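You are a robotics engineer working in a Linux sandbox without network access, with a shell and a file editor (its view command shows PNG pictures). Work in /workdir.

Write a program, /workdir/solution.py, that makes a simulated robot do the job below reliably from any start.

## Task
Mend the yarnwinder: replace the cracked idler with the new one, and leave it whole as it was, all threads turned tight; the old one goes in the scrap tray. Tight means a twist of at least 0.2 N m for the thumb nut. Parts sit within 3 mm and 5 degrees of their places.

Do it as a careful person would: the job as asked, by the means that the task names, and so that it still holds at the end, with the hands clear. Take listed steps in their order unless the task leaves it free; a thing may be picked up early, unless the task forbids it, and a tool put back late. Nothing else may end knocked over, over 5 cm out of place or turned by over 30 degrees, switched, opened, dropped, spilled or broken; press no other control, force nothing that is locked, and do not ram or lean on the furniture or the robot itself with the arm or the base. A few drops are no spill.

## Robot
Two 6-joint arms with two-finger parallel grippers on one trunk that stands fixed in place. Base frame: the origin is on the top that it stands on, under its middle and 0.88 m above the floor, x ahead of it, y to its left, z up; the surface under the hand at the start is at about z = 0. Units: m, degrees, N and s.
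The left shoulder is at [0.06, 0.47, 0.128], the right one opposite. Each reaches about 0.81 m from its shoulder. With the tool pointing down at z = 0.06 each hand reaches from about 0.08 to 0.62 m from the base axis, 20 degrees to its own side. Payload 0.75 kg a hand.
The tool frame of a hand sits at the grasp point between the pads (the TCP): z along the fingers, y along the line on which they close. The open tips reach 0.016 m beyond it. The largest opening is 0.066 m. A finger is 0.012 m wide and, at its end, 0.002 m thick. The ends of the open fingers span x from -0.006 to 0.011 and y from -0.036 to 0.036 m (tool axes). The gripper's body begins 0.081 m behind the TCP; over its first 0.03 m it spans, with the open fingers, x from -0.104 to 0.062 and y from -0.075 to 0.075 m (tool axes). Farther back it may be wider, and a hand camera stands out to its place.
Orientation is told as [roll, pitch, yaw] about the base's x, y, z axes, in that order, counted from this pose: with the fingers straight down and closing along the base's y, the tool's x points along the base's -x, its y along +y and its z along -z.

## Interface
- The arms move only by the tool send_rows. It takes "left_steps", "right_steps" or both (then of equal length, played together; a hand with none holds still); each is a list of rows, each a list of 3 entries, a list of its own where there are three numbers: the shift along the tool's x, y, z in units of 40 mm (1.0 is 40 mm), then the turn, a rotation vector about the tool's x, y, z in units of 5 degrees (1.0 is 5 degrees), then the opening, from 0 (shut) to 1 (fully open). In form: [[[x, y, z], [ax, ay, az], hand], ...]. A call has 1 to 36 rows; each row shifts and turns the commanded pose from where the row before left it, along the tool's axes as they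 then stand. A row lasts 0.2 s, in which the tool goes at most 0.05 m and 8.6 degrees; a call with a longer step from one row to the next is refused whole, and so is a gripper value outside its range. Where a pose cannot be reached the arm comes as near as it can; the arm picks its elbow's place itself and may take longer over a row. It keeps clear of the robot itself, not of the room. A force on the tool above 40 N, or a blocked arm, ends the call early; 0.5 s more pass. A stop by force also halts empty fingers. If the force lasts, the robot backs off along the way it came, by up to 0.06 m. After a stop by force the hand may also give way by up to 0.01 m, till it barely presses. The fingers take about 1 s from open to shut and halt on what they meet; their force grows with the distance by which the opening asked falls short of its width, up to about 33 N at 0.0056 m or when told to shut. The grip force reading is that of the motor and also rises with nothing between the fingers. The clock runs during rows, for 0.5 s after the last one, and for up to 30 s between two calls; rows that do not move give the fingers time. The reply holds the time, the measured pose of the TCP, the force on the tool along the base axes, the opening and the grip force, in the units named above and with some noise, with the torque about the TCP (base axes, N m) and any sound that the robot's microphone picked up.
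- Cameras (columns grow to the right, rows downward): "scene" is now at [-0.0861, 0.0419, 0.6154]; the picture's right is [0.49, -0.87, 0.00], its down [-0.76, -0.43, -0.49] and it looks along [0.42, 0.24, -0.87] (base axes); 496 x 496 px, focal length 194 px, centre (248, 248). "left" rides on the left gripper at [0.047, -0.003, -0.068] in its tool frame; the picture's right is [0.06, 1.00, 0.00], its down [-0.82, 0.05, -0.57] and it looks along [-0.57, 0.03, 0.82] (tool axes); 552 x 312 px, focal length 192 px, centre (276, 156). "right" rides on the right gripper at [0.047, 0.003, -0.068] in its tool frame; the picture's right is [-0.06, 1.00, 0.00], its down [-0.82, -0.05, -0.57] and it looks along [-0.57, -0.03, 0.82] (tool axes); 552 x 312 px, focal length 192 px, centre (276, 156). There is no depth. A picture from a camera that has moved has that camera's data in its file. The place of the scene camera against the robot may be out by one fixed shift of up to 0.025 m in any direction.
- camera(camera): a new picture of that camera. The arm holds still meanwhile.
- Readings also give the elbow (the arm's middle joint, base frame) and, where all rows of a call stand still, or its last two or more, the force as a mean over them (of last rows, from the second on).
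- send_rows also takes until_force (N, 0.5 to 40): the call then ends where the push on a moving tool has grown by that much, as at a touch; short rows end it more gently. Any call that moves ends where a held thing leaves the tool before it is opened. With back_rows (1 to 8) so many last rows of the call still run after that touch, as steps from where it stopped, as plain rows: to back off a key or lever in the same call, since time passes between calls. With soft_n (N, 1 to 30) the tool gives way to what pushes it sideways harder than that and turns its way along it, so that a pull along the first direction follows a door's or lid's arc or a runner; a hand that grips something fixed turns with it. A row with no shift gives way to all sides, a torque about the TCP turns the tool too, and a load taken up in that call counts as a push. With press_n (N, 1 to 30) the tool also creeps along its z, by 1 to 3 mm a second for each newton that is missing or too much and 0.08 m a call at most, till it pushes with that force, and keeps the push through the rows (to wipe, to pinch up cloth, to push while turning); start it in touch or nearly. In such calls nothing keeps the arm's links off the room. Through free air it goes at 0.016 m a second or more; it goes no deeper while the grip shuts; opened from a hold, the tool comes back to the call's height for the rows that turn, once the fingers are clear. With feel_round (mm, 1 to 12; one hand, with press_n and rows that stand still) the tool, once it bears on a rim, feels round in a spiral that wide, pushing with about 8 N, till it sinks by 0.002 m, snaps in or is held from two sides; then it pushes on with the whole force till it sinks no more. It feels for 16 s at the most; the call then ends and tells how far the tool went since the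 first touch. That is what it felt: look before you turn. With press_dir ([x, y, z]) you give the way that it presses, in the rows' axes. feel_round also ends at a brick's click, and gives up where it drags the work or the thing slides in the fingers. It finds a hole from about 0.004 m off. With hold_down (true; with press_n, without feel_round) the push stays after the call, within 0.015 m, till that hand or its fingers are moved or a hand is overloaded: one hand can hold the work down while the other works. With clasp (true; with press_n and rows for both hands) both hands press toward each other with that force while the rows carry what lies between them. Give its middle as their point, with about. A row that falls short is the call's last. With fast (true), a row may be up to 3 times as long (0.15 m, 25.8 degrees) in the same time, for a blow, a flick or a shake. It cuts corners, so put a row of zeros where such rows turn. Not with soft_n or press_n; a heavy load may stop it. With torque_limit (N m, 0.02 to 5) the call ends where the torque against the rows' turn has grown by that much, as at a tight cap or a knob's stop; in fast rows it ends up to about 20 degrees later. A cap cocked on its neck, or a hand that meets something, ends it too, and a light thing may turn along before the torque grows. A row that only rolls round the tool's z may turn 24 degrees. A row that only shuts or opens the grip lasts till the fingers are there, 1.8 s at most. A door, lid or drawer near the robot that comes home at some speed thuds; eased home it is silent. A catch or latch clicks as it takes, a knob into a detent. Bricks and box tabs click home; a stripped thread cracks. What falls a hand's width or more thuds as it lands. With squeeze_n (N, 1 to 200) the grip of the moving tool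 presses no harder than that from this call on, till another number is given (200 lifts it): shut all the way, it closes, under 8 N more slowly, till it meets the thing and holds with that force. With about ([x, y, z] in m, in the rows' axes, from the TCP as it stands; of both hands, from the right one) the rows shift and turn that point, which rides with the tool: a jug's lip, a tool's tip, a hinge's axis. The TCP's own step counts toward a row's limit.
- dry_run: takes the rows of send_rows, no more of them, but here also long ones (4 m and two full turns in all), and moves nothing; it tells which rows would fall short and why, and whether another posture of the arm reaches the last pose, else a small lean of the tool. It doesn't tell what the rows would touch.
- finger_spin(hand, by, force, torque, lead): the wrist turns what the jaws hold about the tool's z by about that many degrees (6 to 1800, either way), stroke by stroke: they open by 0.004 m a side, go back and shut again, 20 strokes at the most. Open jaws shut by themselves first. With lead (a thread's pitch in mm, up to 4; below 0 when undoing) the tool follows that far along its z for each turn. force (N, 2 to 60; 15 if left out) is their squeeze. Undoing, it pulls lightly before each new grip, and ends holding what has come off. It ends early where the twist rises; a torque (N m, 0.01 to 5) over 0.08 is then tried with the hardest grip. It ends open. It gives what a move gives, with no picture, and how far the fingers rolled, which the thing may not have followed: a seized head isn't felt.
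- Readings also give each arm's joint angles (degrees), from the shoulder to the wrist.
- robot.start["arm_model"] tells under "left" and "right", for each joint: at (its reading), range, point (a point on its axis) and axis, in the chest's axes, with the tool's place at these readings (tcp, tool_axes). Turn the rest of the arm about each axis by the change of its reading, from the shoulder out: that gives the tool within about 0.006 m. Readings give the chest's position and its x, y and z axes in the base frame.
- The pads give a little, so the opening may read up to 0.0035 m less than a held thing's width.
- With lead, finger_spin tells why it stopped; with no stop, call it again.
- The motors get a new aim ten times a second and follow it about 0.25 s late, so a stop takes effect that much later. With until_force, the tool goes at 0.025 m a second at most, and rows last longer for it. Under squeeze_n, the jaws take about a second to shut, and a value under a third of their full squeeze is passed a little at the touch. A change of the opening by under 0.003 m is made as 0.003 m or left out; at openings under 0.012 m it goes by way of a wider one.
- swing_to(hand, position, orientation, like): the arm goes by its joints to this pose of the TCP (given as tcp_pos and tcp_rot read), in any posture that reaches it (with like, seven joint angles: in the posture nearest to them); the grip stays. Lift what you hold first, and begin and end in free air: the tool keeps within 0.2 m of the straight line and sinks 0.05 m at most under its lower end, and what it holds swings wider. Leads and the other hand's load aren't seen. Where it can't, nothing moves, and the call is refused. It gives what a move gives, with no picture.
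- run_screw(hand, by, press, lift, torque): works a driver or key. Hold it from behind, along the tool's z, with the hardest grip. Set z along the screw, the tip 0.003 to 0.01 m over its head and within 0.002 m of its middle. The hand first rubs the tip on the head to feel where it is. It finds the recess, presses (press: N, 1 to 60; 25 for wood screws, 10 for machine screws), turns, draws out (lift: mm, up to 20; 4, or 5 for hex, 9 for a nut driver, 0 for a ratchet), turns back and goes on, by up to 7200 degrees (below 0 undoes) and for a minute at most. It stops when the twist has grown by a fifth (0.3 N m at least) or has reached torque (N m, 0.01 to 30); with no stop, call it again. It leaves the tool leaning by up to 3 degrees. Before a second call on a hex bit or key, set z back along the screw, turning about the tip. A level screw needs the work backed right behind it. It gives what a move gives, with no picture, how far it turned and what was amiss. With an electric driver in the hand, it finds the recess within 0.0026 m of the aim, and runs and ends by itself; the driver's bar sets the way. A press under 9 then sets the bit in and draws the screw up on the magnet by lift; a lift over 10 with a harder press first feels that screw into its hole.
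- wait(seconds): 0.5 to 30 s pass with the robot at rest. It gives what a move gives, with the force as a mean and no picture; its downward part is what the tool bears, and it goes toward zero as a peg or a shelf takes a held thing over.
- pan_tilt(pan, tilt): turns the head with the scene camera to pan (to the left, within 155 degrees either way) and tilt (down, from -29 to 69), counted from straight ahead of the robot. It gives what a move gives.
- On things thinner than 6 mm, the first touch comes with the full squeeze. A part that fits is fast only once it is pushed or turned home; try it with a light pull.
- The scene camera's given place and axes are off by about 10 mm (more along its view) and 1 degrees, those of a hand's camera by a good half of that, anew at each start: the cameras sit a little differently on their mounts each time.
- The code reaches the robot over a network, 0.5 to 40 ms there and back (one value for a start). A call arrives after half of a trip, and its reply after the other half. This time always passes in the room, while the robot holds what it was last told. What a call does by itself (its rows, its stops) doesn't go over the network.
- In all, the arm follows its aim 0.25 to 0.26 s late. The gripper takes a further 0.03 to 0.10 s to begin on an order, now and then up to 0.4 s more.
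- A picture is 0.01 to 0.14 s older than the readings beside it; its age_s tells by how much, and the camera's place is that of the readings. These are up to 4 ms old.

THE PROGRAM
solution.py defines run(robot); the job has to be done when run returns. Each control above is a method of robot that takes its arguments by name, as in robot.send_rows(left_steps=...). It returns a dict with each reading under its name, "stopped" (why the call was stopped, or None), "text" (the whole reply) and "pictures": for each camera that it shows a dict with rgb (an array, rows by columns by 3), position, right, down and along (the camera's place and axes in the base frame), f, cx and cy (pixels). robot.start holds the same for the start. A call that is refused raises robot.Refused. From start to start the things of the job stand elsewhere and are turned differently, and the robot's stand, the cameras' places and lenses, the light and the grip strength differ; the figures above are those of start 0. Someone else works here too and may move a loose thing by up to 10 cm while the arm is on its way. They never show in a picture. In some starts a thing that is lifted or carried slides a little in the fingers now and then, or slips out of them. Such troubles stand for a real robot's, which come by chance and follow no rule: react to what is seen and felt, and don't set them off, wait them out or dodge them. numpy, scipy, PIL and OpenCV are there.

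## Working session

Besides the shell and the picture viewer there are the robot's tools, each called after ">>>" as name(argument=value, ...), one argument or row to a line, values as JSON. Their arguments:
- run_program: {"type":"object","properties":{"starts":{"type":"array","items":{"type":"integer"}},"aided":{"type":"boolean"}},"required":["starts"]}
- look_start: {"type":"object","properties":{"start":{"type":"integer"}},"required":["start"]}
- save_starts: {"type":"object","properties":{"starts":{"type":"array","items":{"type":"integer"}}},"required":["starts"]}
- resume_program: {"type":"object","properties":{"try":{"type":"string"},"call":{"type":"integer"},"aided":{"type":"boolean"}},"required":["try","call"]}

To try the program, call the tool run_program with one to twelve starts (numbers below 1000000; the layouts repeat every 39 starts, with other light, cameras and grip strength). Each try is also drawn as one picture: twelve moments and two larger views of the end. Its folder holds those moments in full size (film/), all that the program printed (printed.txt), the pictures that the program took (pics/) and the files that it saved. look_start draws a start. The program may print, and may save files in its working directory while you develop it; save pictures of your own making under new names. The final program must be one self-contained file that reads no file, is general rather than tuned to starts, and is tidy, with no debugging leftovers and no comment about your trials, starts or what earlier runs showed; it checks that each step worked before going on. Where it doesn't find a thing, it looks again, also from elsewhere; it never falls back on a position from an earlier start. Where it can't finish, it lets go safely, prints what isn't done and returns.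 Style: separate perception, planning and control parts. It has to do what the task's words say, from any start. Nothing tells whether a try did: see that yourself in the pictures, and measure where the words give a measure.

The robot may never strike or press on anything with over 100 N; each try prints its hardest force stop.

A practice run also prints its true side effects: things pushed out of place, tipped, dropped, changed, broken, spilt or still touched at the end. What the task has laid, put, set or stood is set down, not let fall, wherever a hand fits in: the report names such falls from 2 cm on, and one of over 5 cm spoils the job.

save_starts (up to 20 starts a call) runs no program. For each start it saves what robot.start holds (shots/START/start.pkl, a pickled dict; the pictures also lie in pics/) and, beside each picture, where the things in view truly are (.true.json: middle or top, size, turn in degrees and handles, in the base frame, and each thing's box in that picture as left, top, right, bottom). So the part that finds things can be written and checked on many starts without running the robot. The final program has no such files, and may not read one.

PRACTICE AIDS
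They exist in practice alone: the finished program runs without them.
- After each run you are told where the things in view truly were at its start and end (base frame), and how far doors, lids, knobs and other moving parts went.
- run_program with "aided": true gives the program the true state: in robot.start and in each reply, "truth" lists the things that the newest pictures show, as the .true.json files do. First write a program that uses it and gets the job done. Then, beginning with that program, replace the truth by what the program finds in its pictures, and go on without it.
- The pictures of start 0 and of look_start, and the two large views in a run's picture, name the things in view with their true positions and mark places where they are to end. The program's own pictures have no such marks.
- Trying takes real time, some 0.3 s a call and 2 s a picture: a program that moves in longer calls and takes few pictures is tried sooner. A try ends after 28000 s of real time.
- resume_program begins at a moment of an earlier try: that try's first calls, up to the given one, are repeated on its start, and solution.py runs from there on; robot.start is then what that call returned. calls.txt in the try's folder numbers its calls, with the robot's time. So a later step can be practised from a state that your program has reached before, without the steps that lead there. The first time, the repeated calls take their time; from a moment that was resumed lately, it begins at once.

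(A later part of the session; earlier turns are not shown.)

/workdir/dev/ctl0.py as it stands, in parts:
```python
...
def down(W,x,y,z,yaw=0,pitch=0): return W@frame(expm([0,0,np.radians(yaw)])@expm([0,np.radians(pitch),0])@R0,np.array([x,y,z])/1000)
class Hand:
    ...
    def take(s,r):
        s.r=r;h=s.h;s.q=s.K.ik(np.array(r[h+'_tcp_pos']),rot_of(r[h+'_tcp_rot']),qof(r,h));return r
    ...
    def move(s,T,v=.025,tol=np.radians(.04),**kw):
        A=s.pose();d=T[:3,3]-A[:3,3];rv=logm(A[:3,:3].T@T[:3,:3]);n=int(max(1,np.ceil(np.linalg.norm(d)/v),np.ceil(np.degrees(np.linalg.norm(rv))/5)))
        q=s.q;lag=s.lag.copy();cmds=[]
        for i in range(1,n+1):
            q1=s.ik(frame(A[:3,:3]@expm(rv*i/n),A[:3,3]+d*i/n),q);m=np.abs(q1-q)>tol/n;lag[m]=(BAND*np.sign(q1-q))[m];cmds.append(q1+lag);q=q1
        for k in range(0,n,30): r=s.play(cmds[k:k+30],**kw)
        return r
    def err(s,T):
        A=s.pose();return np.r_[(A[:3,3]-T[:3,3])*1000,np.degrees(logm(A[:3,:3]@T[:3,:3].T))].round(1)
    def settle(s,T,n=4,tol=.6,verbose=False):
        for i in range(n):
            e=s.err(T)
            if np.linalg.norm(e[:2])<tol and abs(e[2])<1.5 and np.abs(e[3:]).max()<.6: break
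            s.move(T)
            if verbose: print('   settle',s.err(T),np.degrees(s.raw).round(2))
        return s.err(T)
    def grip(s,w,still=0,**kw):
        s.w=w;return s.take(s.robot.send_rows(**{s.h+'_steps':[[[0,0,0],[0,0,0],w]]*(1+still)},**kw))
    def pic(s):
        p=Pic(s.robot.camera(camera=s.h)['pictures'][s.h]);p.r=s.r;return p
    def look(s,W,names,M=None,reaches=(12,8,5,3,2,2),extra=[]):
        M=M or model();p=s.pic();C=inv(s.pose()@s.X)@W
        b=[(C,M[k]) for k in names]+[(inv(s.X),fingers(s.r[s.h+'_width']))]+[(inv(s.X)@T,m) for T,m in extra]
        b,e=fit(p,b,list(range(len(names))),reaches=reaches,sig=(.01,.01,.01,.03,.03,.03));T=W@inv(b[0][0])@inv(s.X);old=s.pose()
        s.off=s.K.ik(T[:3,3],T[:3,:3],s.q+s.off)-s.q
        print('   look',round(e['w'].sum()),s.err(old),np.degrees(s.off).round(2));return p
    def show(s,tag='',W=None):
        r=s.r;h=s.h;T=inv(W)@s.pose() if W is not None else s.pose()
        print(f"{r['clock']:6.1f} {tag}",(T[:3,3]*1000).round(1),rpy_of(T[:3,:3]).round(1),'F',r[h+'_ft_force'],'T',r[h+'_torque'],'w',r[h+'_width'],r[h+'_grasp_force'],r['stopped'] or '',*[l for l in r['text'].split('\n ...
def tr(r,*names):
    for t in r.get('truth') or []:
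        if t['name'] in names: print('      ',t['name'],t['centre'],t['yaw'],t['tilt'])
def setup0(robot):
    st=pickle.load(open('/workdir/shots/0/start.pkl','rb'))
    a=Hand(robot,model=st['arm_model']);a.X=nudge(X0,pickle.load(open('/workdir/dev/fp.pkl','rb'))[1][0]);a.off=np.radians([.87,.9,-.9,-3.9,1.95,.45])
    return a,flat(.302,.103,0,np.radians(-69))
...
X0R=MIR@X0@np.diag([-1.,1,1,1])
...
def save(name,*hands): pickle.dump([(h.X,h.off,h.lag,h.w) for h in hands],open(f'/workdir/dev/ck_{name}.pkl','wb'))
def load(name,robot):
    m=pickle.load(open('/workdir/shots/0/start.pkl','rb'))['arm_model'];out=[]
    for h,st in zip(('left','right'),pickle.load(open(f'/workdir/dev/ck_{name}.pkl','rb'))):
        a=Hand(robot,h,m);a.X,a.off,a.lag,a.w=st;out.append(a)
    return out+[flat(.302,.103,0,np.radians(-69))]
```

View /workdir/v/a.png

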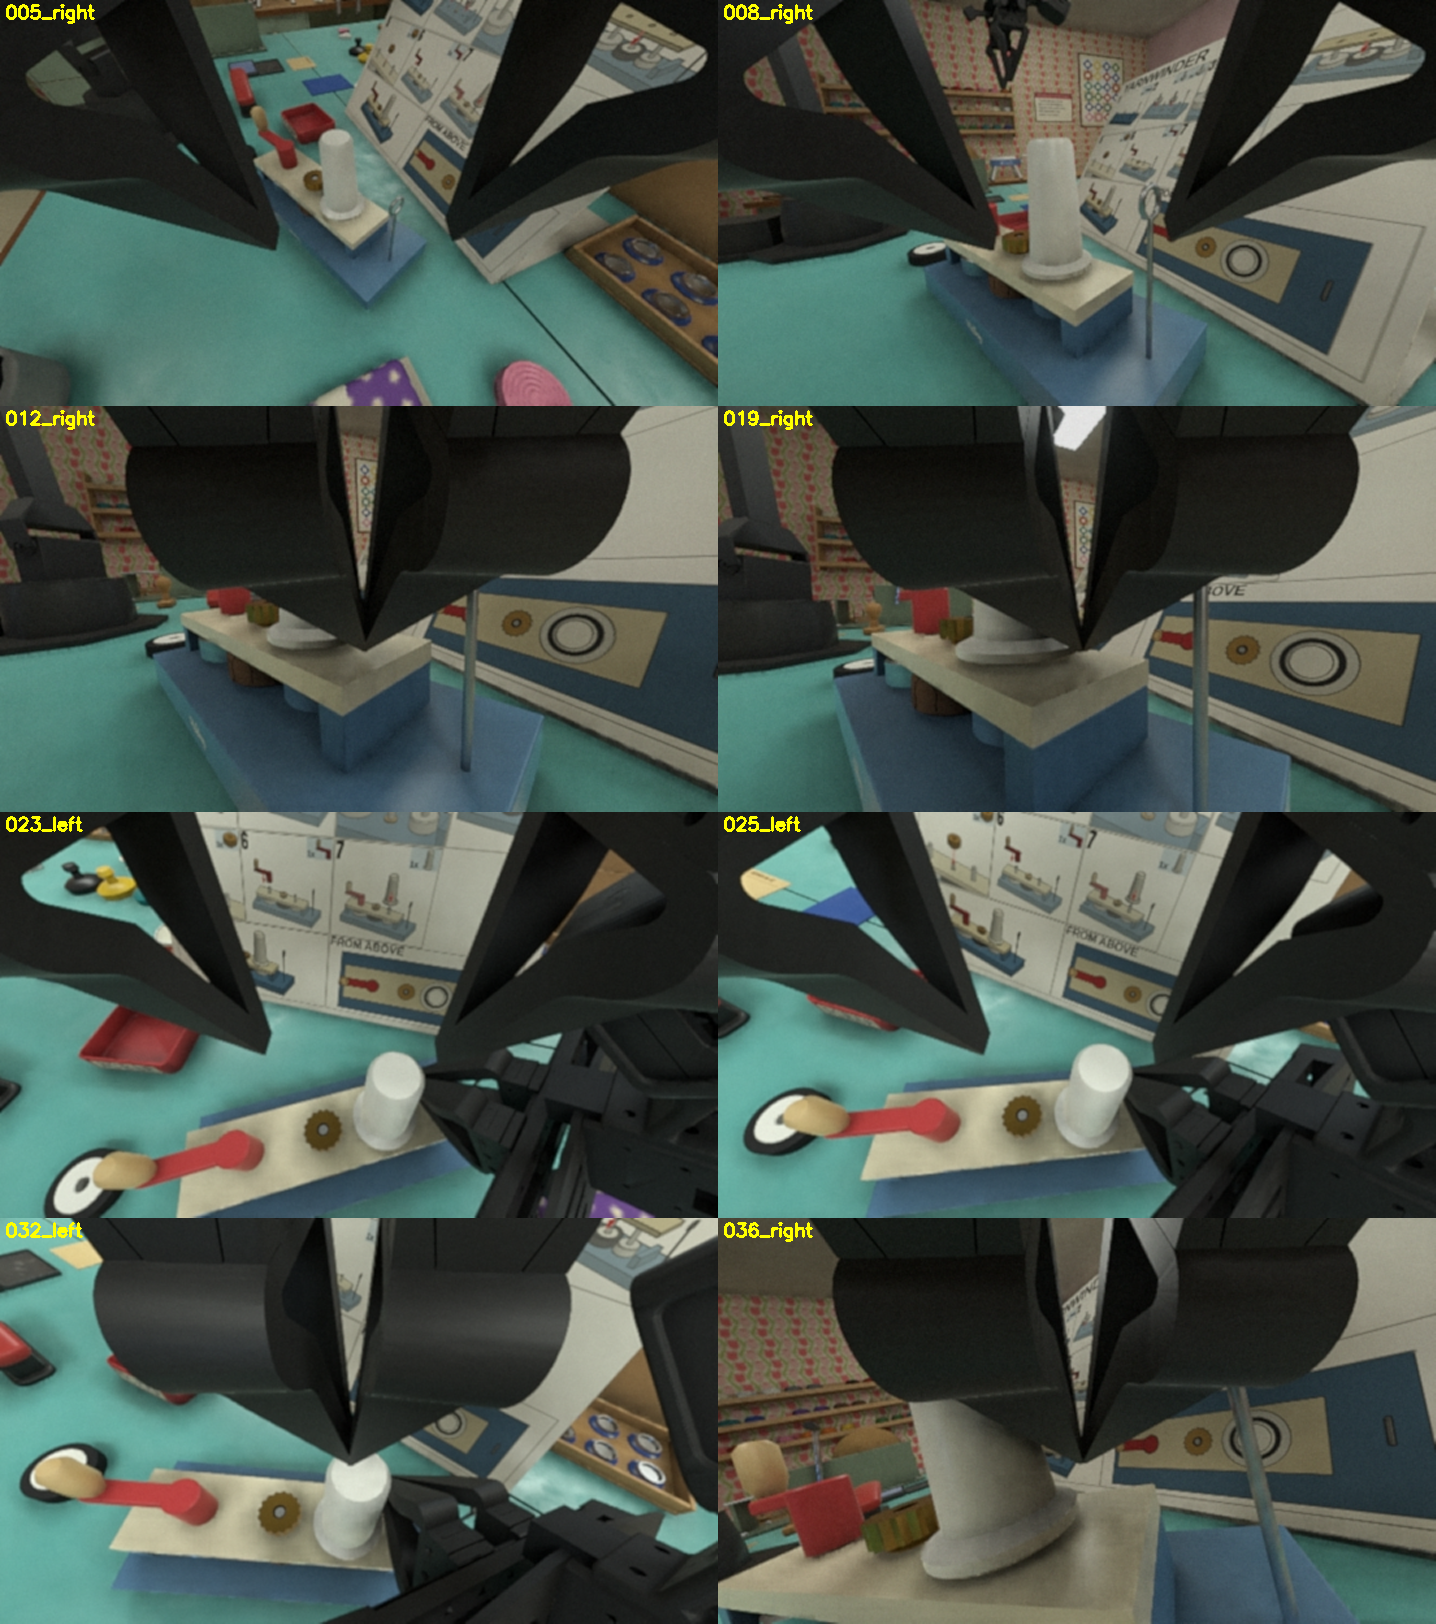

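```bash
cd /workdir && cat > solution.py <<'E'
import sys; sys.path.insert(0,'/workdir/dev')
from ctl0 import *
@wrap
def run(robot):
    a,W=setup0(robot);ALL=['base','cover','crank','cone','nut']
    a.move(down(W,0,0,230));a.look(W,ALL);a.move(down(W,47,0,170));a.look(W,ALL)
    T=down(W,47,0,118);a.move(T);print(a.err(T));a.look(W,ALL);print(a.settle(T,tol=.8))
    save('b',a,a);print('calls',len(robot.log)-1)
    a.grip(0,6,squeeze_n=5);a.show('shut',W);p=a.pic()
    for i in range(16):
        T=down(W,47,0,118+2*(i+1));a.move(T);a.show('pull',W)
        if i%2: tr(robot.camera(camera='left'),'yarnwinder base','winding cone')
    a.move(down(W,47,0,200));a.show('up',W);a.pic();robot.camera(camera='scene')
E
```

```text
(no output)
```

>>> run_program(
  starts=[0],
  aided=true,
)

```text
start 0: the program ran to its end; ended at 27 s after 38 calls; force stops 0; side effects: none; picture: runs/010_start0/film.png
truly, at the start (base frame, m): yarnwinder base middle [0.306, 0.093, 0.059], turned -69.0 degrees; drive wheel middle [0.282, 0.155, 0.043], turned -69.0 degrees; new idler middle [0.215, 0.28, 0.008], turned -80.0 degrees; wheel cover middle [0.3, 0.108, 0.051], turned -69.0 degrees; thumb nut middle [0.302, 0.103, 0.062], turned -69.0 degrees; winder crank middle [0.274, 0.176, 0.087], turned -69.0 degrees; winding cone middle [0.319, 0.06, 0.099], turned -69.0 degrees; cracked idler middle [0.302, 0.103, 0.035], turned -69.0 degrees; scrap tray top [0.348, 0.327, 0.004], turned -82.0 degrees; scrap tray middle [0.348, 0.327, 0.014], turned -82.0 degrees; bag sealer plug middle [0.393, -0.57, 0.085], turned -90.0 degrees; stapler arm middle [0.25, 0.499, 0.041], turned to -0.0 degrees (shut 0.0, open 9.0); paste pot middle [0.51, 0.4, 0.015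], turned -90.0 degrees; stapler middle [0.25, 0.5, 0.016], turned -90.0 degrees; mount board card middle [0.45, 0.52, 0.002], turned -90.0 degrees; kitchen scale tare button middle [0.214, -0.425, 0.019], slid to -0.0 (shut 0.0, open 0.002)
truly, at the end (base frame, m): yarnwinder base middle [0.306, 0.093, 0.059], turned -69.0 degrees; new idler middle [0.215, 0.28, 0.008], turned -80.0 degrees; wheel cover middle [0.3, 0.108, 0.051], turned -69.0 degrees; thumb nut middle [0.302, 0.103, 0.062], turned -69.0 degrees; winder crank middle [0.274, 0.176, 0.087], turned -69.0 degrees; winding cone middle [0.318, 0.059, 0.099], turned -69.0 degrees; scrap tray top [0.348, 0.327, 0.004], turned -82.0 degrees; yarnwinder leaflet middle [0.53, 0.145, 0.133], turned -90.0 degrees; bag sealer plug middle [0.393, -0.57, 0.085], turned -90.0 degrees; carded fat quarter middle [0.25, -0.14, 0.008], turned 0.0 degrees; rolled tape measure middle [0.39, -0.15, 0.009], turned 90.0 degrees; kitchen scale tare button middle [0.214, -0.425, 0.019], slid to -0.0 (shut 0.0, open 0.002); kitchen scale middle [0.3, -0.37, 0.009], turned -90.0 degrees; scrap tray middle [0.348, 0.327, 0.014], turned -82.0 degrees; button blank middle [0.566, -0.103, 0.009], turned 90.0 degrees; button blank middle [0.566, -0.15, 0.009], turned 90.0 degrees
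truly, parts that move: stapler arm turns from 0 (shut) to 9 (open) degrees: -0 at the start, -0 to -0 on the way, -0 at the end; kitchen scale tare button slides from 0 (shut) to 2 (open) mm: -0 at the start, -0 to -0 on the way, -0 at the end
     yarnwinder base [0.306, 0.093, 0.059] -69.0 0
       winding cone [0.318, 0.06, 0.1] -69.0 1
  15.1 pull [ 46.4   0.2 122.7] [0.1 0.2 0.1] F [-12.5, 17.0, -6.5] T [-0.33, -0.25, 0.05] w 0.0316 5.0 
  15.8 pull [ 46.4   0.4 125.4] [0.  0.3 0.2] F [-8.1, 10.1, -14.2] T [-0.36, -0.26, 0.08] w 0.032 6.0 
       yarnwinder base [0.306, 0.093, 0.059] -69.0 0
       winding cone [0.319, 0.06, 0.102] -69.0 0
  16.6 pull [ 46.5   0.6 126.5] [0.  0.3 0.2] F [-2.9, 3.9, -11.5] T [-0.25, -0.25, 0.05] w 0.0312 4.3 
  17.3 pull [ 46.5   0.5 129.1] [0.  0.3 0. ] F [-3.2, 7.5, -13.4] T [-0.32, -0.28, 0.08] w 0.0316 4.8 
       yarnwinder base [0.306, 0.093, 0.059] -69.0 0
       winding cone [0.319, 0.06, 0.102] -69.0 0
  18.0 pull [ 46.6   0.6 130.1] [-0.   0.3 -0.1] F [-0.8, 3.6, -13.0] T [-0.25, -0.25, 0.07] w 0.0312 3.6 
  18.9 pull [ 47.3  -0.2 134.3] [ 0.   0.3 -0.2] F [3.0, -1.8, -9.9] T [-0.11, -0.15, 0.01] w 0.0308 2.3 
       yarnwinder base [0.306, 0.093, 0.059] -69.0 0
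       winding cone [0.318, 0.059, 0.102] -69.0 1
  20.2 pull [ 47.2  -0.2 134.5] [ 0.   0.1 -0.1] F [11.8, -16.1, -5.3] T [0.21, 0.24, -0.01] w 0.0304 6.3 
  20.9 pull [ 47.1   0.3 134.8] [0.  0.1 0.1] F [2.7, -2.5, -15.6] T [-0.34, -0.22, -0.01] w 0.0304 6.2 
       yarnwinder base [0.306, 0.093, 0.059] -69.0 0
       winding cone [0.318, 0.059, 0.102] -69.0 0
  22.2 pull [ 47.1   0.2 141.9] [ 0.  -0.1  0.1] F [6.4, -9.1, -9.8] T [0.3, 0.13, 0.01] w 0.0304 4.4 
  22.9 pull [ 47.    0.2 144.7] [ 0.  -0.3  0.2] F [-0.4, 0.0, -13.7] T [-0.33, -0.31, 0.02] w 0.03 2.6 
       yarnwinder base [0.306, 0.093, 0.059] -69.0 0
       winding cone [0.318, 0.059, 0.102] -69.0 0
  23.8 pull [ 47.7  -1.2 147.7] [-0.3 -0.5 -0.2] F [-7.8, 12.3, -9.8] T [-0.16, -0.2, 0.03] w 0.0296 2.7 
  24.5 pull [ 47.2   0.2 149.1] [-0.1 -0.3 -0.2] F [-12.5, 19.5, -13.2] T [-0.46, -0.11, 0.02] w 0.0293 5.2 
       yarnwinder base [0.306, 0.093, 0.059] -69.0 0
       winding cone [0.318, 0.059, 0.102] -69.0 0
  25.3 pull [ 47.2   0.2 150.5] [ 0.2 -0.1  0.3] F [-13.0, 20.8, -12.1] T [-0.45, -0.09, 0.04] w 0.0293 4.9 
  26.0 pull [ 47.2   0.1 151.2] [ 0.2  0.  -0. ] F [-9.7, 15.0, -9.5] T [-0.34, -0.27, 0.08] w 0.0289 3.2 
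       yarnwinder base [0.306, 0.093, 0.059] -69.0 0
       winding cone [0.318, 0.059, 0.102] -69.0 0
  27.2 up [ 50.1  -0.9 199.9] [-0.1 -1.1  0. ] F [5.0, -9.0, 5.8] T [0.22, 0.11, 0.0] w 0.0187 0.0 stopped in row 2 (left hand): the held thing left the tool; the commanded pose is now the measured one
```

```bash
cd /workdir && python3 -c "
import pickle
log=pickle.load(open('runs/010_start0/log.pkl','rb'))
names=set()
for n,kw,r in log:
    if n=='camera':
        print([(t['name'],t['centre'][2]) for t in r['truth'] if 'wheel' in t['name'] or 'cone' in t['name'] or 'idler' in t['name']])
for t in log[0][2]['truth']:
    if any(k in t['name'] for k in ('wheel','cone','idler','crank','nut','base')): print(t)
"; grep -h -o '"name": "[^"]*"' shots/*/pics/*.true.json shots/*/*.true.json 2>/dev/null | sort | uniq -c | sort -rn | head -40
```

```text
[('new idler', 0.008), ('wheel cover', 0.051), ('winding cone', 0.099)]
[('new idler', 0.008), ('wheel cover', 0.051), ('winding cone', 0.099)]
[('new idler', 0.008), ('wheel cover', 0.051), ('winding cone', 0.099)]
[('new idler', 0.008), ('wheel cover', 0.051), ('winding cone', 0.1)]
[('new idler', 0.008), ('wheel cover', 0.051), ('winding cone', 0.1)]
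[('new idler', 0.008), ('wheel cover', 0.051), ('winding cone', 0.102)]
[('new idler', 0.008), ('wheel cover', 0.051), ('winding cone', 0.102)]
[('new idler', 0.008), ('wheel cover', 0.051), ('winding cone', 0.102)]
[('new idler', 0.008), ('wheel cover', 0.051), ('winding cone', 0.102)]
[('new idler', 0.008), ('wheel cover', 0.051), ('winding cone', 0.102)]
[('new idler', 0.008), ('wheel cover', 0.051), ('winding cone', 0.102)]
[('new idler', 0.008), ('wheel cover', 0.051), ('winding cone', 0.102)]
[('new idler', 0.008), ('wheel cover', 0.051), ('winding cone', 0.099)]
[('new idler', 0.008), ('wheel cover', 0.051), ('winding cone', 0.099)]
{'name': 'yarnwinder base', 'centre': [0.306, 0.093, 0.059], 'size': [0.24, 0.096, 0.117], 'yaw': -69.0, 'tilt': 0, 'foot_top_z': [0.0, 0.117]}
{'name': 'drive wheel', 'centre': [0.282, 0.155, 0.043], 'size': [0.054, 0.054, 0.068], 'yaw': -69.0, 'tilt': 1, 'foot_top_z': [0.009, 0.078]}
{'name': 'new idler', 'centre': [0.215, 0.28, 0.008], 'size': [0.054, 0.054, 0.016], 'yaw': -80.0, 'tilt': 0, 'foot_top_z': [0.0, 0.016]}
{'name': 'wheel cover', 'centre': [0.3, 0.108, 0.051], 'size': [0.192, 0.054, 0.009], 'yaw': -69.0, 'tilt': 0, 'foot_top_z': [0.046, 0.055]}
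{'name': 'thumb nut', 'centre': [0.302, 0.103, 0.062], 'size': [0.028, 0.028, 0.014], 'yaw': -69.0, 'tilt': 0, 'foot_top_z': [0.055, 0.069]}
{'name': 'winder crank', 'centre': [0.274, 0.176, 0.087], 'size': [0.067, 0.022, 0.06], 'yaw': -69.0, 'tilt': 1, 'foot_top_z': [0.056, 0.117]}
{'name': 'winding cone', 'centre': [0.319, 0.06, 0.099], 'size': [0.048, 0.046, 0.084], 'yaw': -69.0, 'tilt': 0, 'foot_top_z': [0.057, 0.141]}
{'name': 'cracked idler', 'centre': [0.302, 0.103, 0.035], 'size': [0.054, 0.054, 0.016], 'yaw': -69.0, 'tilt': 0, 'foot_top_z': [0.027, 0.043]}
    240 "name": "scrap tray"
    120 "name": "yarnwinder base"
    120 "name": "winding cone"
    120 "name": "winder crank"
    120 "name": "wheel cover"
    120 "name": "thumb nut"
    120 "name": "stapler arm"
    120 "name": "new idler"
    117 "name": "stapler"
     99 "name": "bag sealer plug"
     90 "name": "paste pot"
     90 "name": "kitchen scale"
     90 "name": "kitchen scale tare button"
     66 "name": "mount board card"
     54 "name": "yarnwinder leaflet"
     42 "name": "drive wheel"
     39 "name": "cracked idler"
     33 "name": "bag sealer cord"
     27 "name": "weaving frame base"
     21 "name": "rolled tape measure"
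     21 "name": "carded fat quarter"
     21 "name": "button blank"
     15 "name": "ink pad"
     12 "name": "pattern weight"
      3 "name": "spindle wheel"
```

```bash
cd /workdir && cat > solution.py <<'E'
import sys; sys.path.insert(0,'/workdir/dev')
from ctl0 import *
@wrap
def run(robot):
    a,W=setup0(robot);I=np.eye(4)
    b=Hand(robot,'right');b.X=X0R;b.off=np.radians([-1.12,-0.39,0.13,1.91,0.68,-5.33])
    b.move(down(I,200,-250,300,90,-20));b.move(down(I,200,-130,300,90,-50))
    a.take(b.r);a.grip(.55)
    for yaw in (0,-45,-90):
        a.move(down(I,200,60,250,yaw));a.show('a');b.take(a.r);b.pic()
    a.move(down(I,200,60,250,-135));a.move(down(I,200,60,250,-180));a.show('a');b.pic()
E
```

```text
(no output)
```

>>> run_program(
  starts=[0],
  aided=true,
)

```text
start 0: the program ran to its end; ended at 21 s after 12 calls; force stops 0; side effects: none; picture: runs/011_start0/film.png
truly, at the start (base frame, m): yarnwinder base middle [0.306, 0.093, 0.059], turned -69.0 degrees; drive wheel middle [0.282, 0.155, 0.043], turned -69.0 degrees; new idler middle [0.215, 0.28, 0.008], turned -80.0 degrees; wheel cover middle [0.3, 0.108, 0.051], turned -69.0 degrees; thumb nut middle [0.302, 0.103, 0.062], turned -69.0 degrees; winder crank middle [0.274, 0.176, 0.087], turned -69.0 degrees; winding cone middle [0.319, 0.06, 0.099], turned -69.0 degrees; cracked idler middle [0.302, 0.103, 0.035], turned -69.0 degrees; scrap tray top [0.348, 0.327, 0.004], turned -82.0 degrees; scrap tray middle [0.348, 0.327, 0.014], turned -82.0 degrees; bag sealer plug middle [0.393, -0.57, 0.085], turned -90.0 degrees; stapler arm middle [0.25, 0.499, 0.041], turned to -0.0 degrees (shut 0.0, open 9.0); paste pot middle [0.51, 0.4, 0.015], turned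 -90.0 degrees; stapler middle [0.25, 0.5, 0.016], turned -90.0 degrees; mount board card middle [0.45, 0.52, 0.002], turned -90.0 degrees; kitchen scale tare button middle [0.214, -0.425, 0.019], slid to -0.0 (shut 0.0, open 0.002)
truly, at the end (base frame, m): yarnwinder base middle [0.306, 0.093, 0.059], turned -69.0 degrees; drive wheel middle [0.282, 0.155, 0.043], turned -69.0 degrees; spindle wheel middle [0.319, 0.06, 0.043], turned -69.0 degrees; new idler middle [0.215, 0.28, 0.008], turned -80.0 degrees; wheel cover middle [0.3, 0.108, 0.051], turned -69.0 degrees; thumb nut middle [0.302, 0.103, 0.062], turned -69.0 degrees; winder crank middle [0.274, 0.176, 0.087], turned -69.0 degrees; winding cone middle [0.319, 0.06, 0.099], turned -69.0 degrees; cracked idler middle [0.302, 0.103, 0.035], turned -69.0 degrees; scrap tray top [0.348, 0.327, 0.004], turned -82.0 degrees; carded fat quarter middle [0.25, -0.14, 0.008], turned 0.0 degrees; rolled tape measure middle [0.39, -0.15, 0.009], turned 90.0 degrees; yarnwinder leaflet middle [0.53, 0.145, 0.133], turned -90.0 degrees; kitchen scale middle [0.3, -0.37, 0.009], turned -90.0 degrees; scrap tray middle [0.348, 0.327, 0.014], turned -82.0 degrees; kitchen scale tare button middle [0.214, -0.425, 0.019], slid to -0.0 (shut 0.0, open 0.002)
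truly, parts that move: stapler arm turns from 0 (shut) to 9 (open) degrees: -0 at the start, -0 to -0 on the way, -0 at the end; kitchen scale tare button slides from 0 (shut) to 2 (open) mm: -0 at the start, -0 to -0 on the way, -0 at the end
  10.8 a [198.4  59.  241. ] [ 1.1 -0.4 -0.2] F [-5.3, 18.4, -11.5] T [-0.34, -0.21, -0.01] w 0.0359 0.1 
  13.2 a [199.8  58.8 249.3] [  0.1   0.5 -44.6] F [-1.8, 3.4, -9.0] T [-0.32, -0.25, 0.07] w 0.0359 0.0 
  15.8 a [200.7  58.2 251.6] [  0.2  -0.4 -90.1] F [6.9, -20.2, 10.3] T [0.43, 0.04, 0.02] w 0.0359 0.0 
  20.5 a [200.   59.9 250.3] [  -0.1   -0.  -179.9] F [-6.4, 18.8, -10.7] T [-0.37, -0.17, 0.06] w 0.0359 0.0
```

```bash
cd /workdir && python3 mont.py 011 -r 1 -s 2.6 -c 2 --crop 130,0,420,312 -o v/a.png && python3 -c "
import cv2,numpy as np
im=cv2.imread('v/a.png');cv2.imwrite('v/a.png',(255*(im/255.)**.6).astype('uint8'))"
```

```text
(no output)
```

View /workdir/v/a.png

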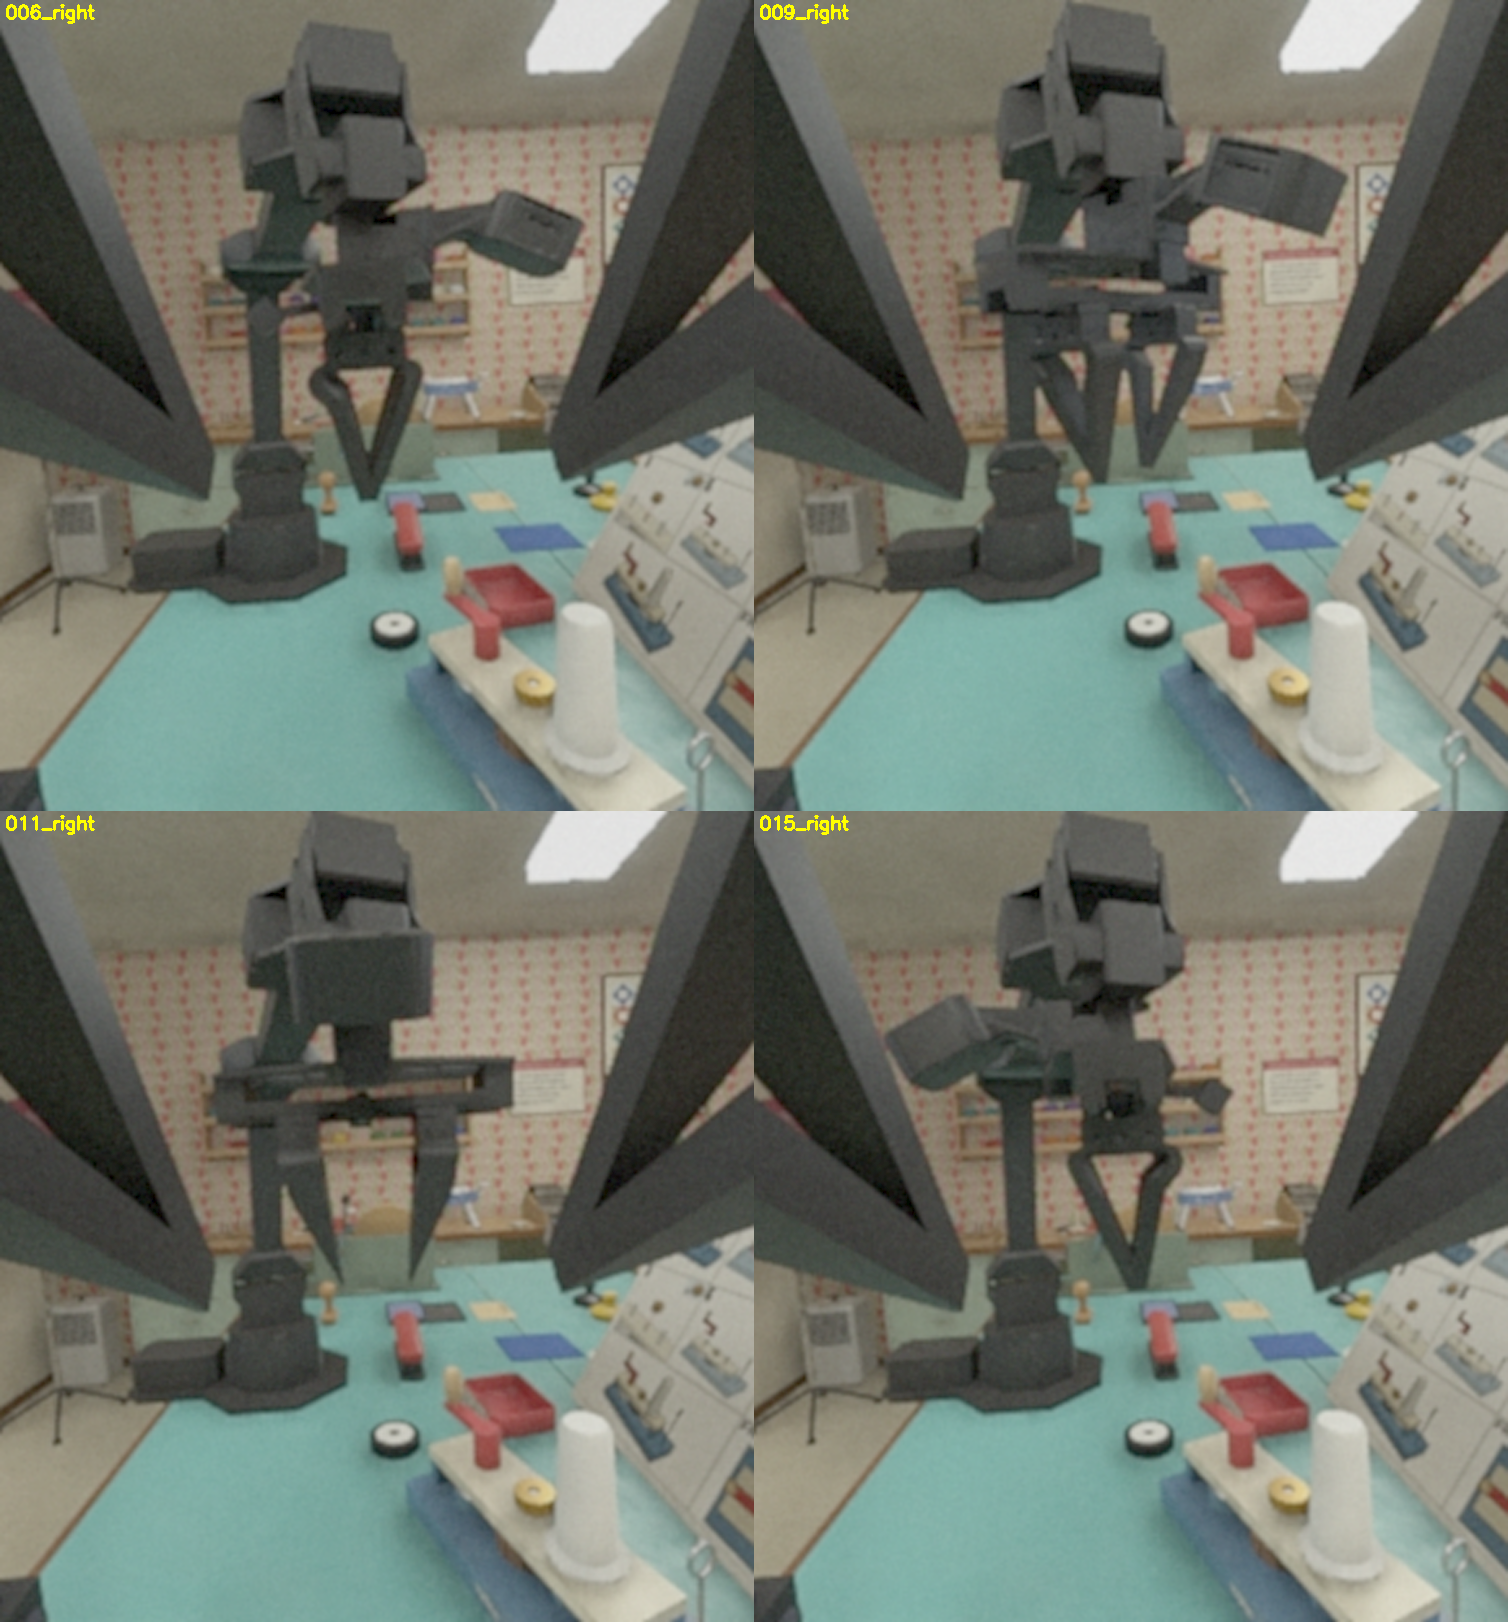

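```bash
cd /workdir && cat > solution.py <<'E'
import sys; sys.path.insert(0,'/workdir/dev')
from ctl0 import *
def Z(w,n=1,roll=0): return [[[0,0,0],[0,0,roll/5],w]]*n
@wrap
def run(robot):
    a,W=setup0(robot);ALL=['base','cover','crank','cone','nut']
    a.move(down(W,0,0,230));a.look(W,ALL);a.grip(.6);a.move(down(W,-5,0,120));a.look(W,ALL)
    T=down(W,0,0,75.5);a.move(T);print(a.err(T));a.look(W,ALL);print(a.settle(T,tol=.8))
    save('b',a,a);print('calls',len(robot.log)-1)
    send=lambda rows,**kw:a.take(robot.send_rows(left_steps=rows,**kw))
    send(Z(.54,1,18));a.show('back',W)
    send(Z(0,3));a.show('shut',W)
    for i in range(6):
        send(Z(0,1,-1 if i<4 else -16));a.show('turn',W)
    tr(robot.camera(camera='left'),'yarnwinder base','thumb nut')
    for k in range(4):
        for i in range(3): send(Z(.54,3)+Z(.54,2,18)+Z(.54,1)+Z(0,4)+Z(0,2,-18)+Z(0,1))
        a.show('3 strokes',W);tr(robot.camera(camera='left'),'yarnwinder base','thumb nut')
E
```

```text
(no output)
```

>>> run_program(
  starts=[0],
  aided=true,
)

```text
start 0: the program ran to its end; ended at 63 s after 36 calls; force stops 0; side effects: mend nut is still touched; picture: runs/012_start0/film.png
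truly, at the start (base frame, m): yarnwinder base middle [0.306, 0.093, 0.059], turned -69.0 degrees; drive wheel middle [0.282, 0.155, 0.043], turned -69.0 degrees; new idler middle [0.215, 0.28, 0.008], turned -80.0 degrees; wheel cover middle [0.3, 0.108, 0.051], turned -69.0 degrees; thumb nut middle [0.302, 0.103, 0.062], turned -69.0 degrees; winder crank middle [0.274, 0.176, 0.087], turned -69.0 degrees; winding cone middle [0.319, 0.06, 0.099], turned -69.0 degrees; cracked idler middle [0.302, 0.103, 0.035], turned -69.0 degrees; scrap tray top [0.348, 0.327, 0.004], turned -82.0 degrees; scrap tray middle [0.348, 0.327, 0.014], turned -82.0 degrees; bag sealer plug middle [0.393, -0.57, 0.085], turned -90.0 degrees; stapler arm middle [0.25, 0.499, 0.041], turned to -0.0 degrees (shut 0.0, open 9.0); paste pot middle [0.51, 0.4, 0.015], turned -90.0 degrees; stapler middle [0.25, 0.5, 0.016], turned -90.0 degrees; mount board card middle [0.45, 0.52, 0.002], turned -90.0 degrees; kitchen scale tare button middle [0.214, -0.425, 0.019], slid to -0.0 (shut 0.0, open 0.002)
truly, at the end (base frame, m): yarnwinder base middle [0.306, 0.093, 0.059], turned -69.0 degrees; new idler middle [0.215, 0.28, 0.008], turned -80.0 degrees; wheel cover middle [0.3, 0.108, 0.051], turned -69.0 degrees; thumb nut middle [0.302, 0.103, 0.064], turned 37.0 degrees; winder crank middle [0.274, 0.176, 0.087], turned -69.0 degrees; winding cone middle [0.319, 0.06, 0.099], turned -69.0 degrees; scrap tray top [0.348, 0.327, 0.004], turned -82.0 degrees; yarnwinder leaflet middle [0.53, 0.145, 0.133], turned -90.0 degrees; scrap tray middle [0.348, 0.327, 0.014], turned -82.0 degrees; carded fat quarter middle [0.25, -0.14, 0.008], turned 0.0 degrees; bag sealer plug middle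 [0.393, -0.57, 0.085], turned -90.0 degrees; rolled tape measure middle [0.39, -0.15, 0.009], turned 90.0 degrees; kitchen scale tare button middle [0.214, -0.425, 0.019], slid to -0.0 (shut 0.0, open 0.002); kitchen scale middle [0.3, -0.37, 0.009], turned -90.0 degrees; button blank middle [0.566, -0.103, 0.009], turned 90.0 degrees; paste pot middle [0.51, 0.4, 0.015], turned -90.0 degrees
truly, parts that move: stapler arm turns from 0 (shut) to 9 (open) degrees: -0 at the start, -0 to -0 on the way, -0 at the end; kitchen scale tare button slides from 0 (shut) to 2 (open) mm: -0 at the start, -0 to -0 on the way, -0 at the end
   look 279 [ 0.2 -1.3 -0.2  0.1  0.1 -0.1] [ 0.92  1.3  -1.45 -3.86  2.28  0.44]
   look 248 [-0.1  1.3  2.1 -0.2 -0.2  0.2] [ 0.86  0.81 -1.12 -3.93  2.18  0.58]
[-0.5 -0.3 -1.7  0.3  0.1  0.1]
   look 151 [ 0.1  1.5 -0.4 -0.  -0.   0. ] [ 0.75  0.61 -0.73 -3.95  1.96  0.48]
[-0.4  1.3 -2.   0.1 -0.   0.2]
calls 11
  11.4 back [-1.5  0.3 74.9] [  0.1   0.3 -17.4] F [-2.5, 4.4, -6.0] T [-0.22, -0.05, 0.06] w 0.0359 0.1 
  12.7 shut [-1.4 -0.2 75. ] [ -0.1   0.2 -17.8] F [3.1, -5.5, -0.6] T [0.44, 0.36, -0.01] w 0.0261 33.1 
  13.5 turn [-1.3 -0.1 75. ] [  0.2   0.3 -17.5] F [-3.0, 6.0, -3.5] T [-0.41, -0.24, -0.02] w 0.0261 33.2 
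  14.2 turn [-1.4 -0.1 75. ] [  0.1   0.3 -16.7] F [-3.3, 4.2, -2.8] T [-0.4, -0.16, -0.1] w 0.0261 33.3 
  15.0 turn [-1.3 -0.1 75. ] [  0.2   0.3 -15.8] F [-3.5, 4.7, -3.5] T [-0.37, -0.2, -0.09] w 0.0261 32.9 
  15.7 turn [-1.4 -0.1 75. ] [  0.1   0.3 -14.7] F [-5.6, 10.3, -6.1] T [-0.48, -0.14, -0.07] w 0.0261 33.0 
  16.4 turn [-1.4  0.  75.1] [0.2 0.3 1.3] F [-5.3, 9.5, -3.6] T [-0.41, -0.22, 0.02] w 0.0261 32.8 
  17.1 turn [-1.4  0.1 75.3] [ 0.4  0.2 17.6] F [-2.2, 6.4, -1.1] T [-0.42, 0.08, 0.02] w 0.0261 33.0 
       yarnwinder base [0.306, 0.093, 0.059] -69.0 0
       thumb nut [0.302, 0.103, 0.062] -35.0 0
  28.1 3 strokes [ 0.5  0.9 76.7] [ 0.3 -0.3 17.7] F [4.7, -4.6, 0.8] T [0.19, -0.01, -0.03] w 0.0269 33.2 
       yarnwinder base [0.306, 0.093, 0.059] -69.0 0
       thumb nut [0.302, 0.103, 0.062] 71.0 0
  39.8 3 strokes [ 0.3  0.9 77.5] [ 0.2 -0.4 17.8] F [2.4, -2.3, -0.2] T [-0.16, -0.08, 0.0] w 0.0265 32.9 
       yarnwinder base [0.306, 0.093, 0.059] -69.0 0
       thumb nut [0.302, 0.103, 0.063] 179.0 0
  51.3 3 strokes [ 0.6  1.  78.8] [ 0.3 -0.5 17.8] F [6.1, -7.7, 2.4] T [0.46, 0.24, -0.03] w 0.0265 33.0 
       yarnwinder base [0.306, 0.093, 0.059] -69.0 0
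       thumb nut [0.302, 0.103, 0.063] -70.0 0
  62.5 3 strokes [ 0.4  0.9 79.8] [ 0.2 -0.4 17.9] F [3.0, -2.7, -0.2] T [0.17, 0.09, 0.0] w 0.0269 32.7 
       yarnwinder base [0.306, 0.093, 0.059] -69.0 0
       thumb nut [0.302, 0.103, 0.064] 37.0 0
```

```bash
cd /workdir && head -12 runs/012_start0/printed.txt; python3 mont.py 012 -r 1 -s 1.3 -c 2 -o v/a.png
```

```text
   look 279 [ 0.2 -1.3 -0.2  0.1  0.1 -0.1] [ 0.92  1.3  -1.45 -3.86  2.28  0.44]
   look 248 [-0.1  1.3  2.1 -0.2 -0.2  0.2] [ 0.86  0.81 -1.12 -3.93  2.18  0.58]
[-0.5 -0.3 -1.7  0.3  0.1  0.1]
   look 151 [ 0.1  1.5 -0.4 -0.  -0.   0. ] [ 0.75  0.61 -0.73 -3.95  1.96  0.48]
[-0.4  1.3 -2.   0.1 -0.   0.2]
calls 11
  11.4 back [-1.5  0.3 74.9] [  0.1   0.3 -17.4] F [-2.5, 4.4, -6.0] T [-0.22, -0.05, 0.06] w 0.0359 0.1 
  12.7 shut [-1.4 -0.2 75. ] [ -0.1   0.2 -17.8] F [3.1, -5.5, -0.6] T [0.44, 0.36, -0.01] w 0.0261 33.1 
  13.5 turn [-1.3 -0.1 75. ] [  0.2   0.3 -17.5] F [-3.0, 6.0, -3.5] T [-0.41, -0.24, -0.02] w 0.0261 33.2 
  14.2 turn [-1.4 -0.1 75. ] [  0.1   0.3 -16.7] F [-3.3, 4.2, -2.8] T [-0.4, -0.16, -0.1] w 0.0261 33.3 
  15.0 turn [-1.3 -0.1 75. ] [  0.2   0.3 -15.8] F [-3.5, 4.7, -3.5] T [-0.37, -0.2, -0.09] w 0.0261 32.9 
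  15.7 turn [-1.4 -0.1 75. ] [  0.1   0.3 -14.7] F [-5.6, 10.3, -6.1] T [-0.48, -0.14, -0.07] w 0.0261 33.0 
```

View /workdir/v/a.png

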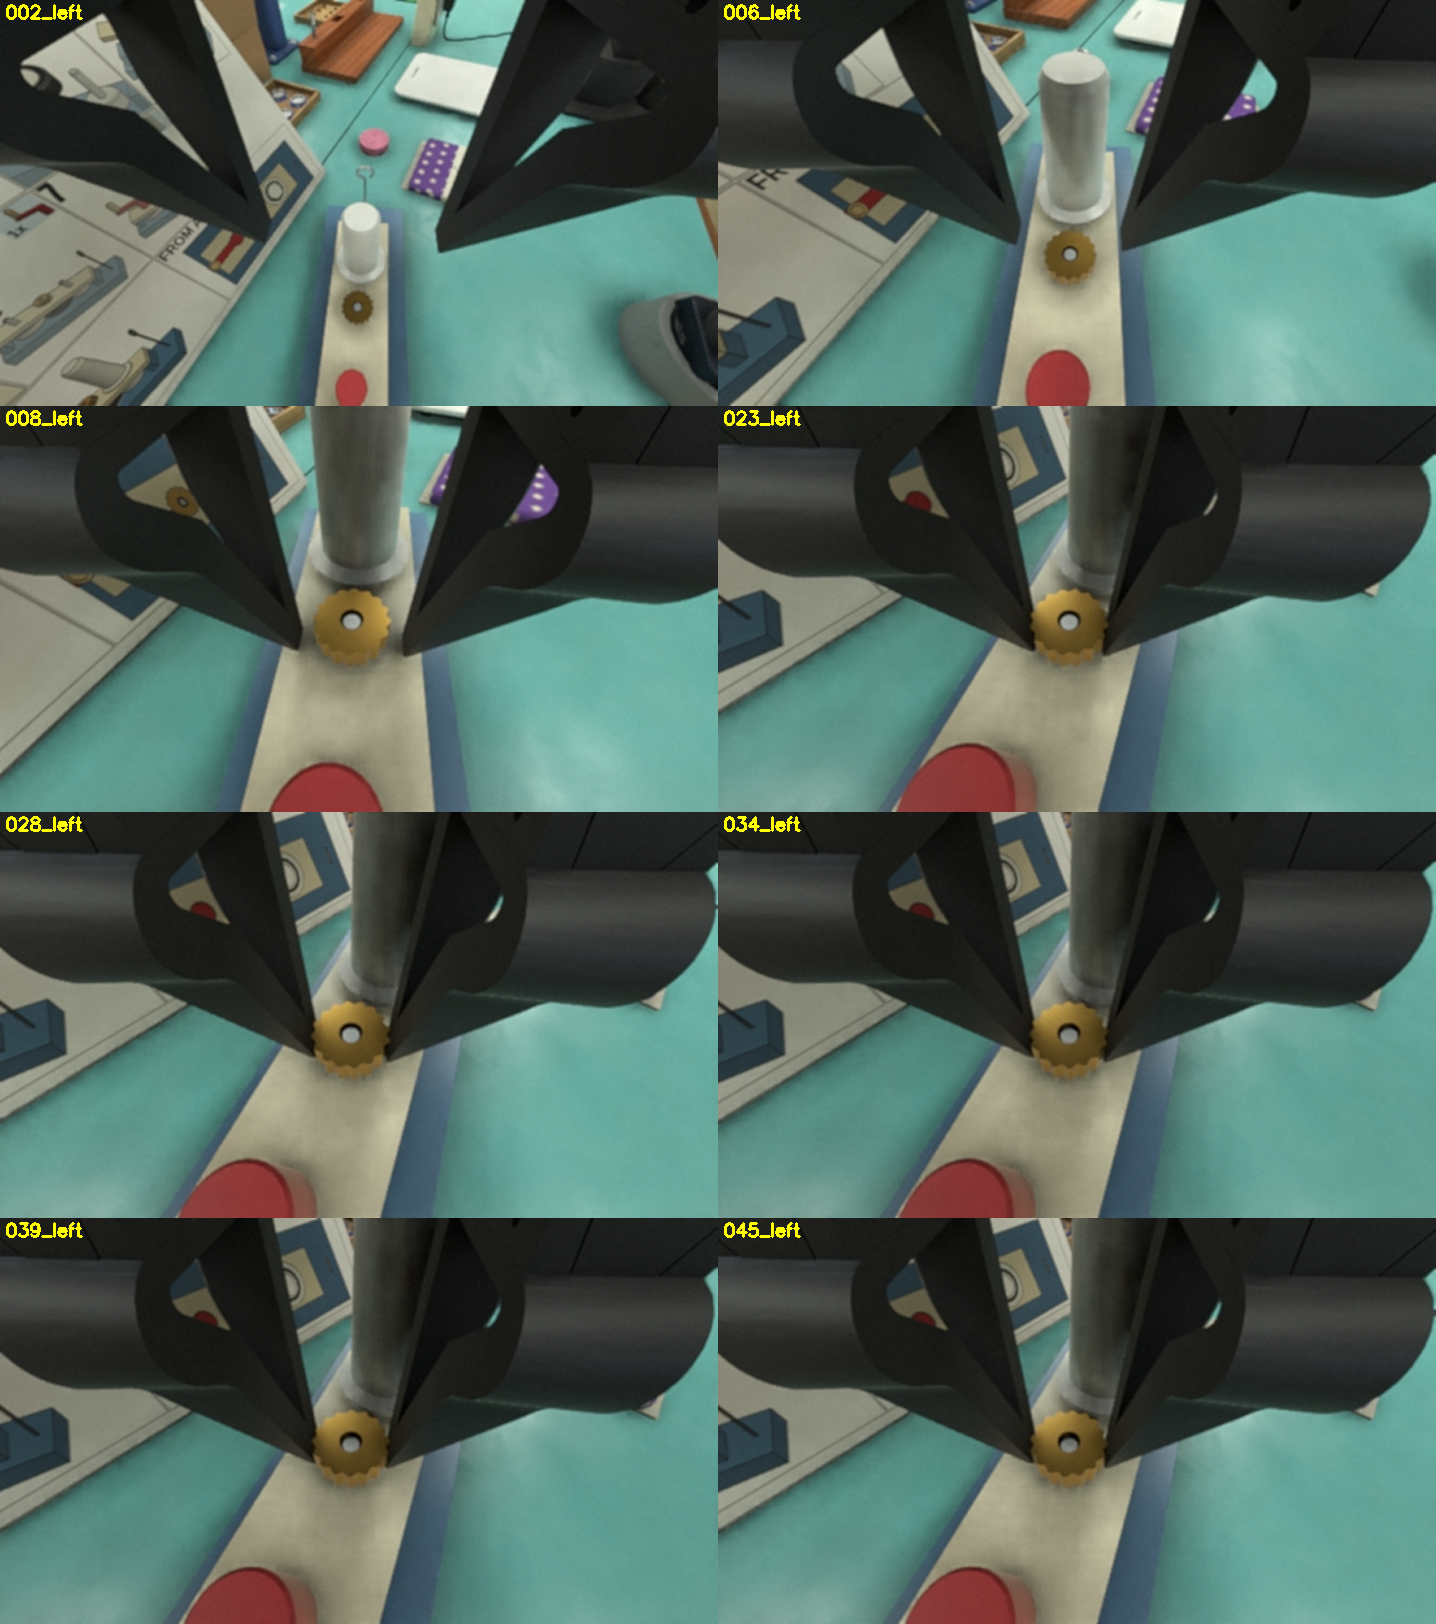

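```bash
cd /workdir && cat > solution.py <<'E'
import sys; sys.path.insert(0,'/workdir/dev')
from ctl0 import *
def Z(w,n=1,roll=0): return [[[0,0,0],[0,0,roll/5],w]]*n
@wrap
def run(robot):
    a,_,W=load('b',robot)
    send=lambda rows,**kw:a.take(robot.send_rows(left_steps=rows,**kw))
    a.w=.54;send(Z(.54,3));send(Z(.54,1,-2))
    turned=466
    for k in range(16):
        for i in range(2): send((Z(.54,2,20)+Z(.54,1)+Z(0,4)+Z(0,2,-20)+Z(0,1)+Z(.54,2))*3);turned+=120
        a.show(f'{turned}',W);r=robot.camera(camera='left');tr(r,'thumb nut')
        z=[t for t in r['truth'] if t['name']=='thumb nut'][0]['centre'][2]*1000
        if abs(a.err(down(W,0,0,z+14,20))[2])>1.5: a.move(down(W,0,0,z+14,20))
E
```

```text
(no output)
```

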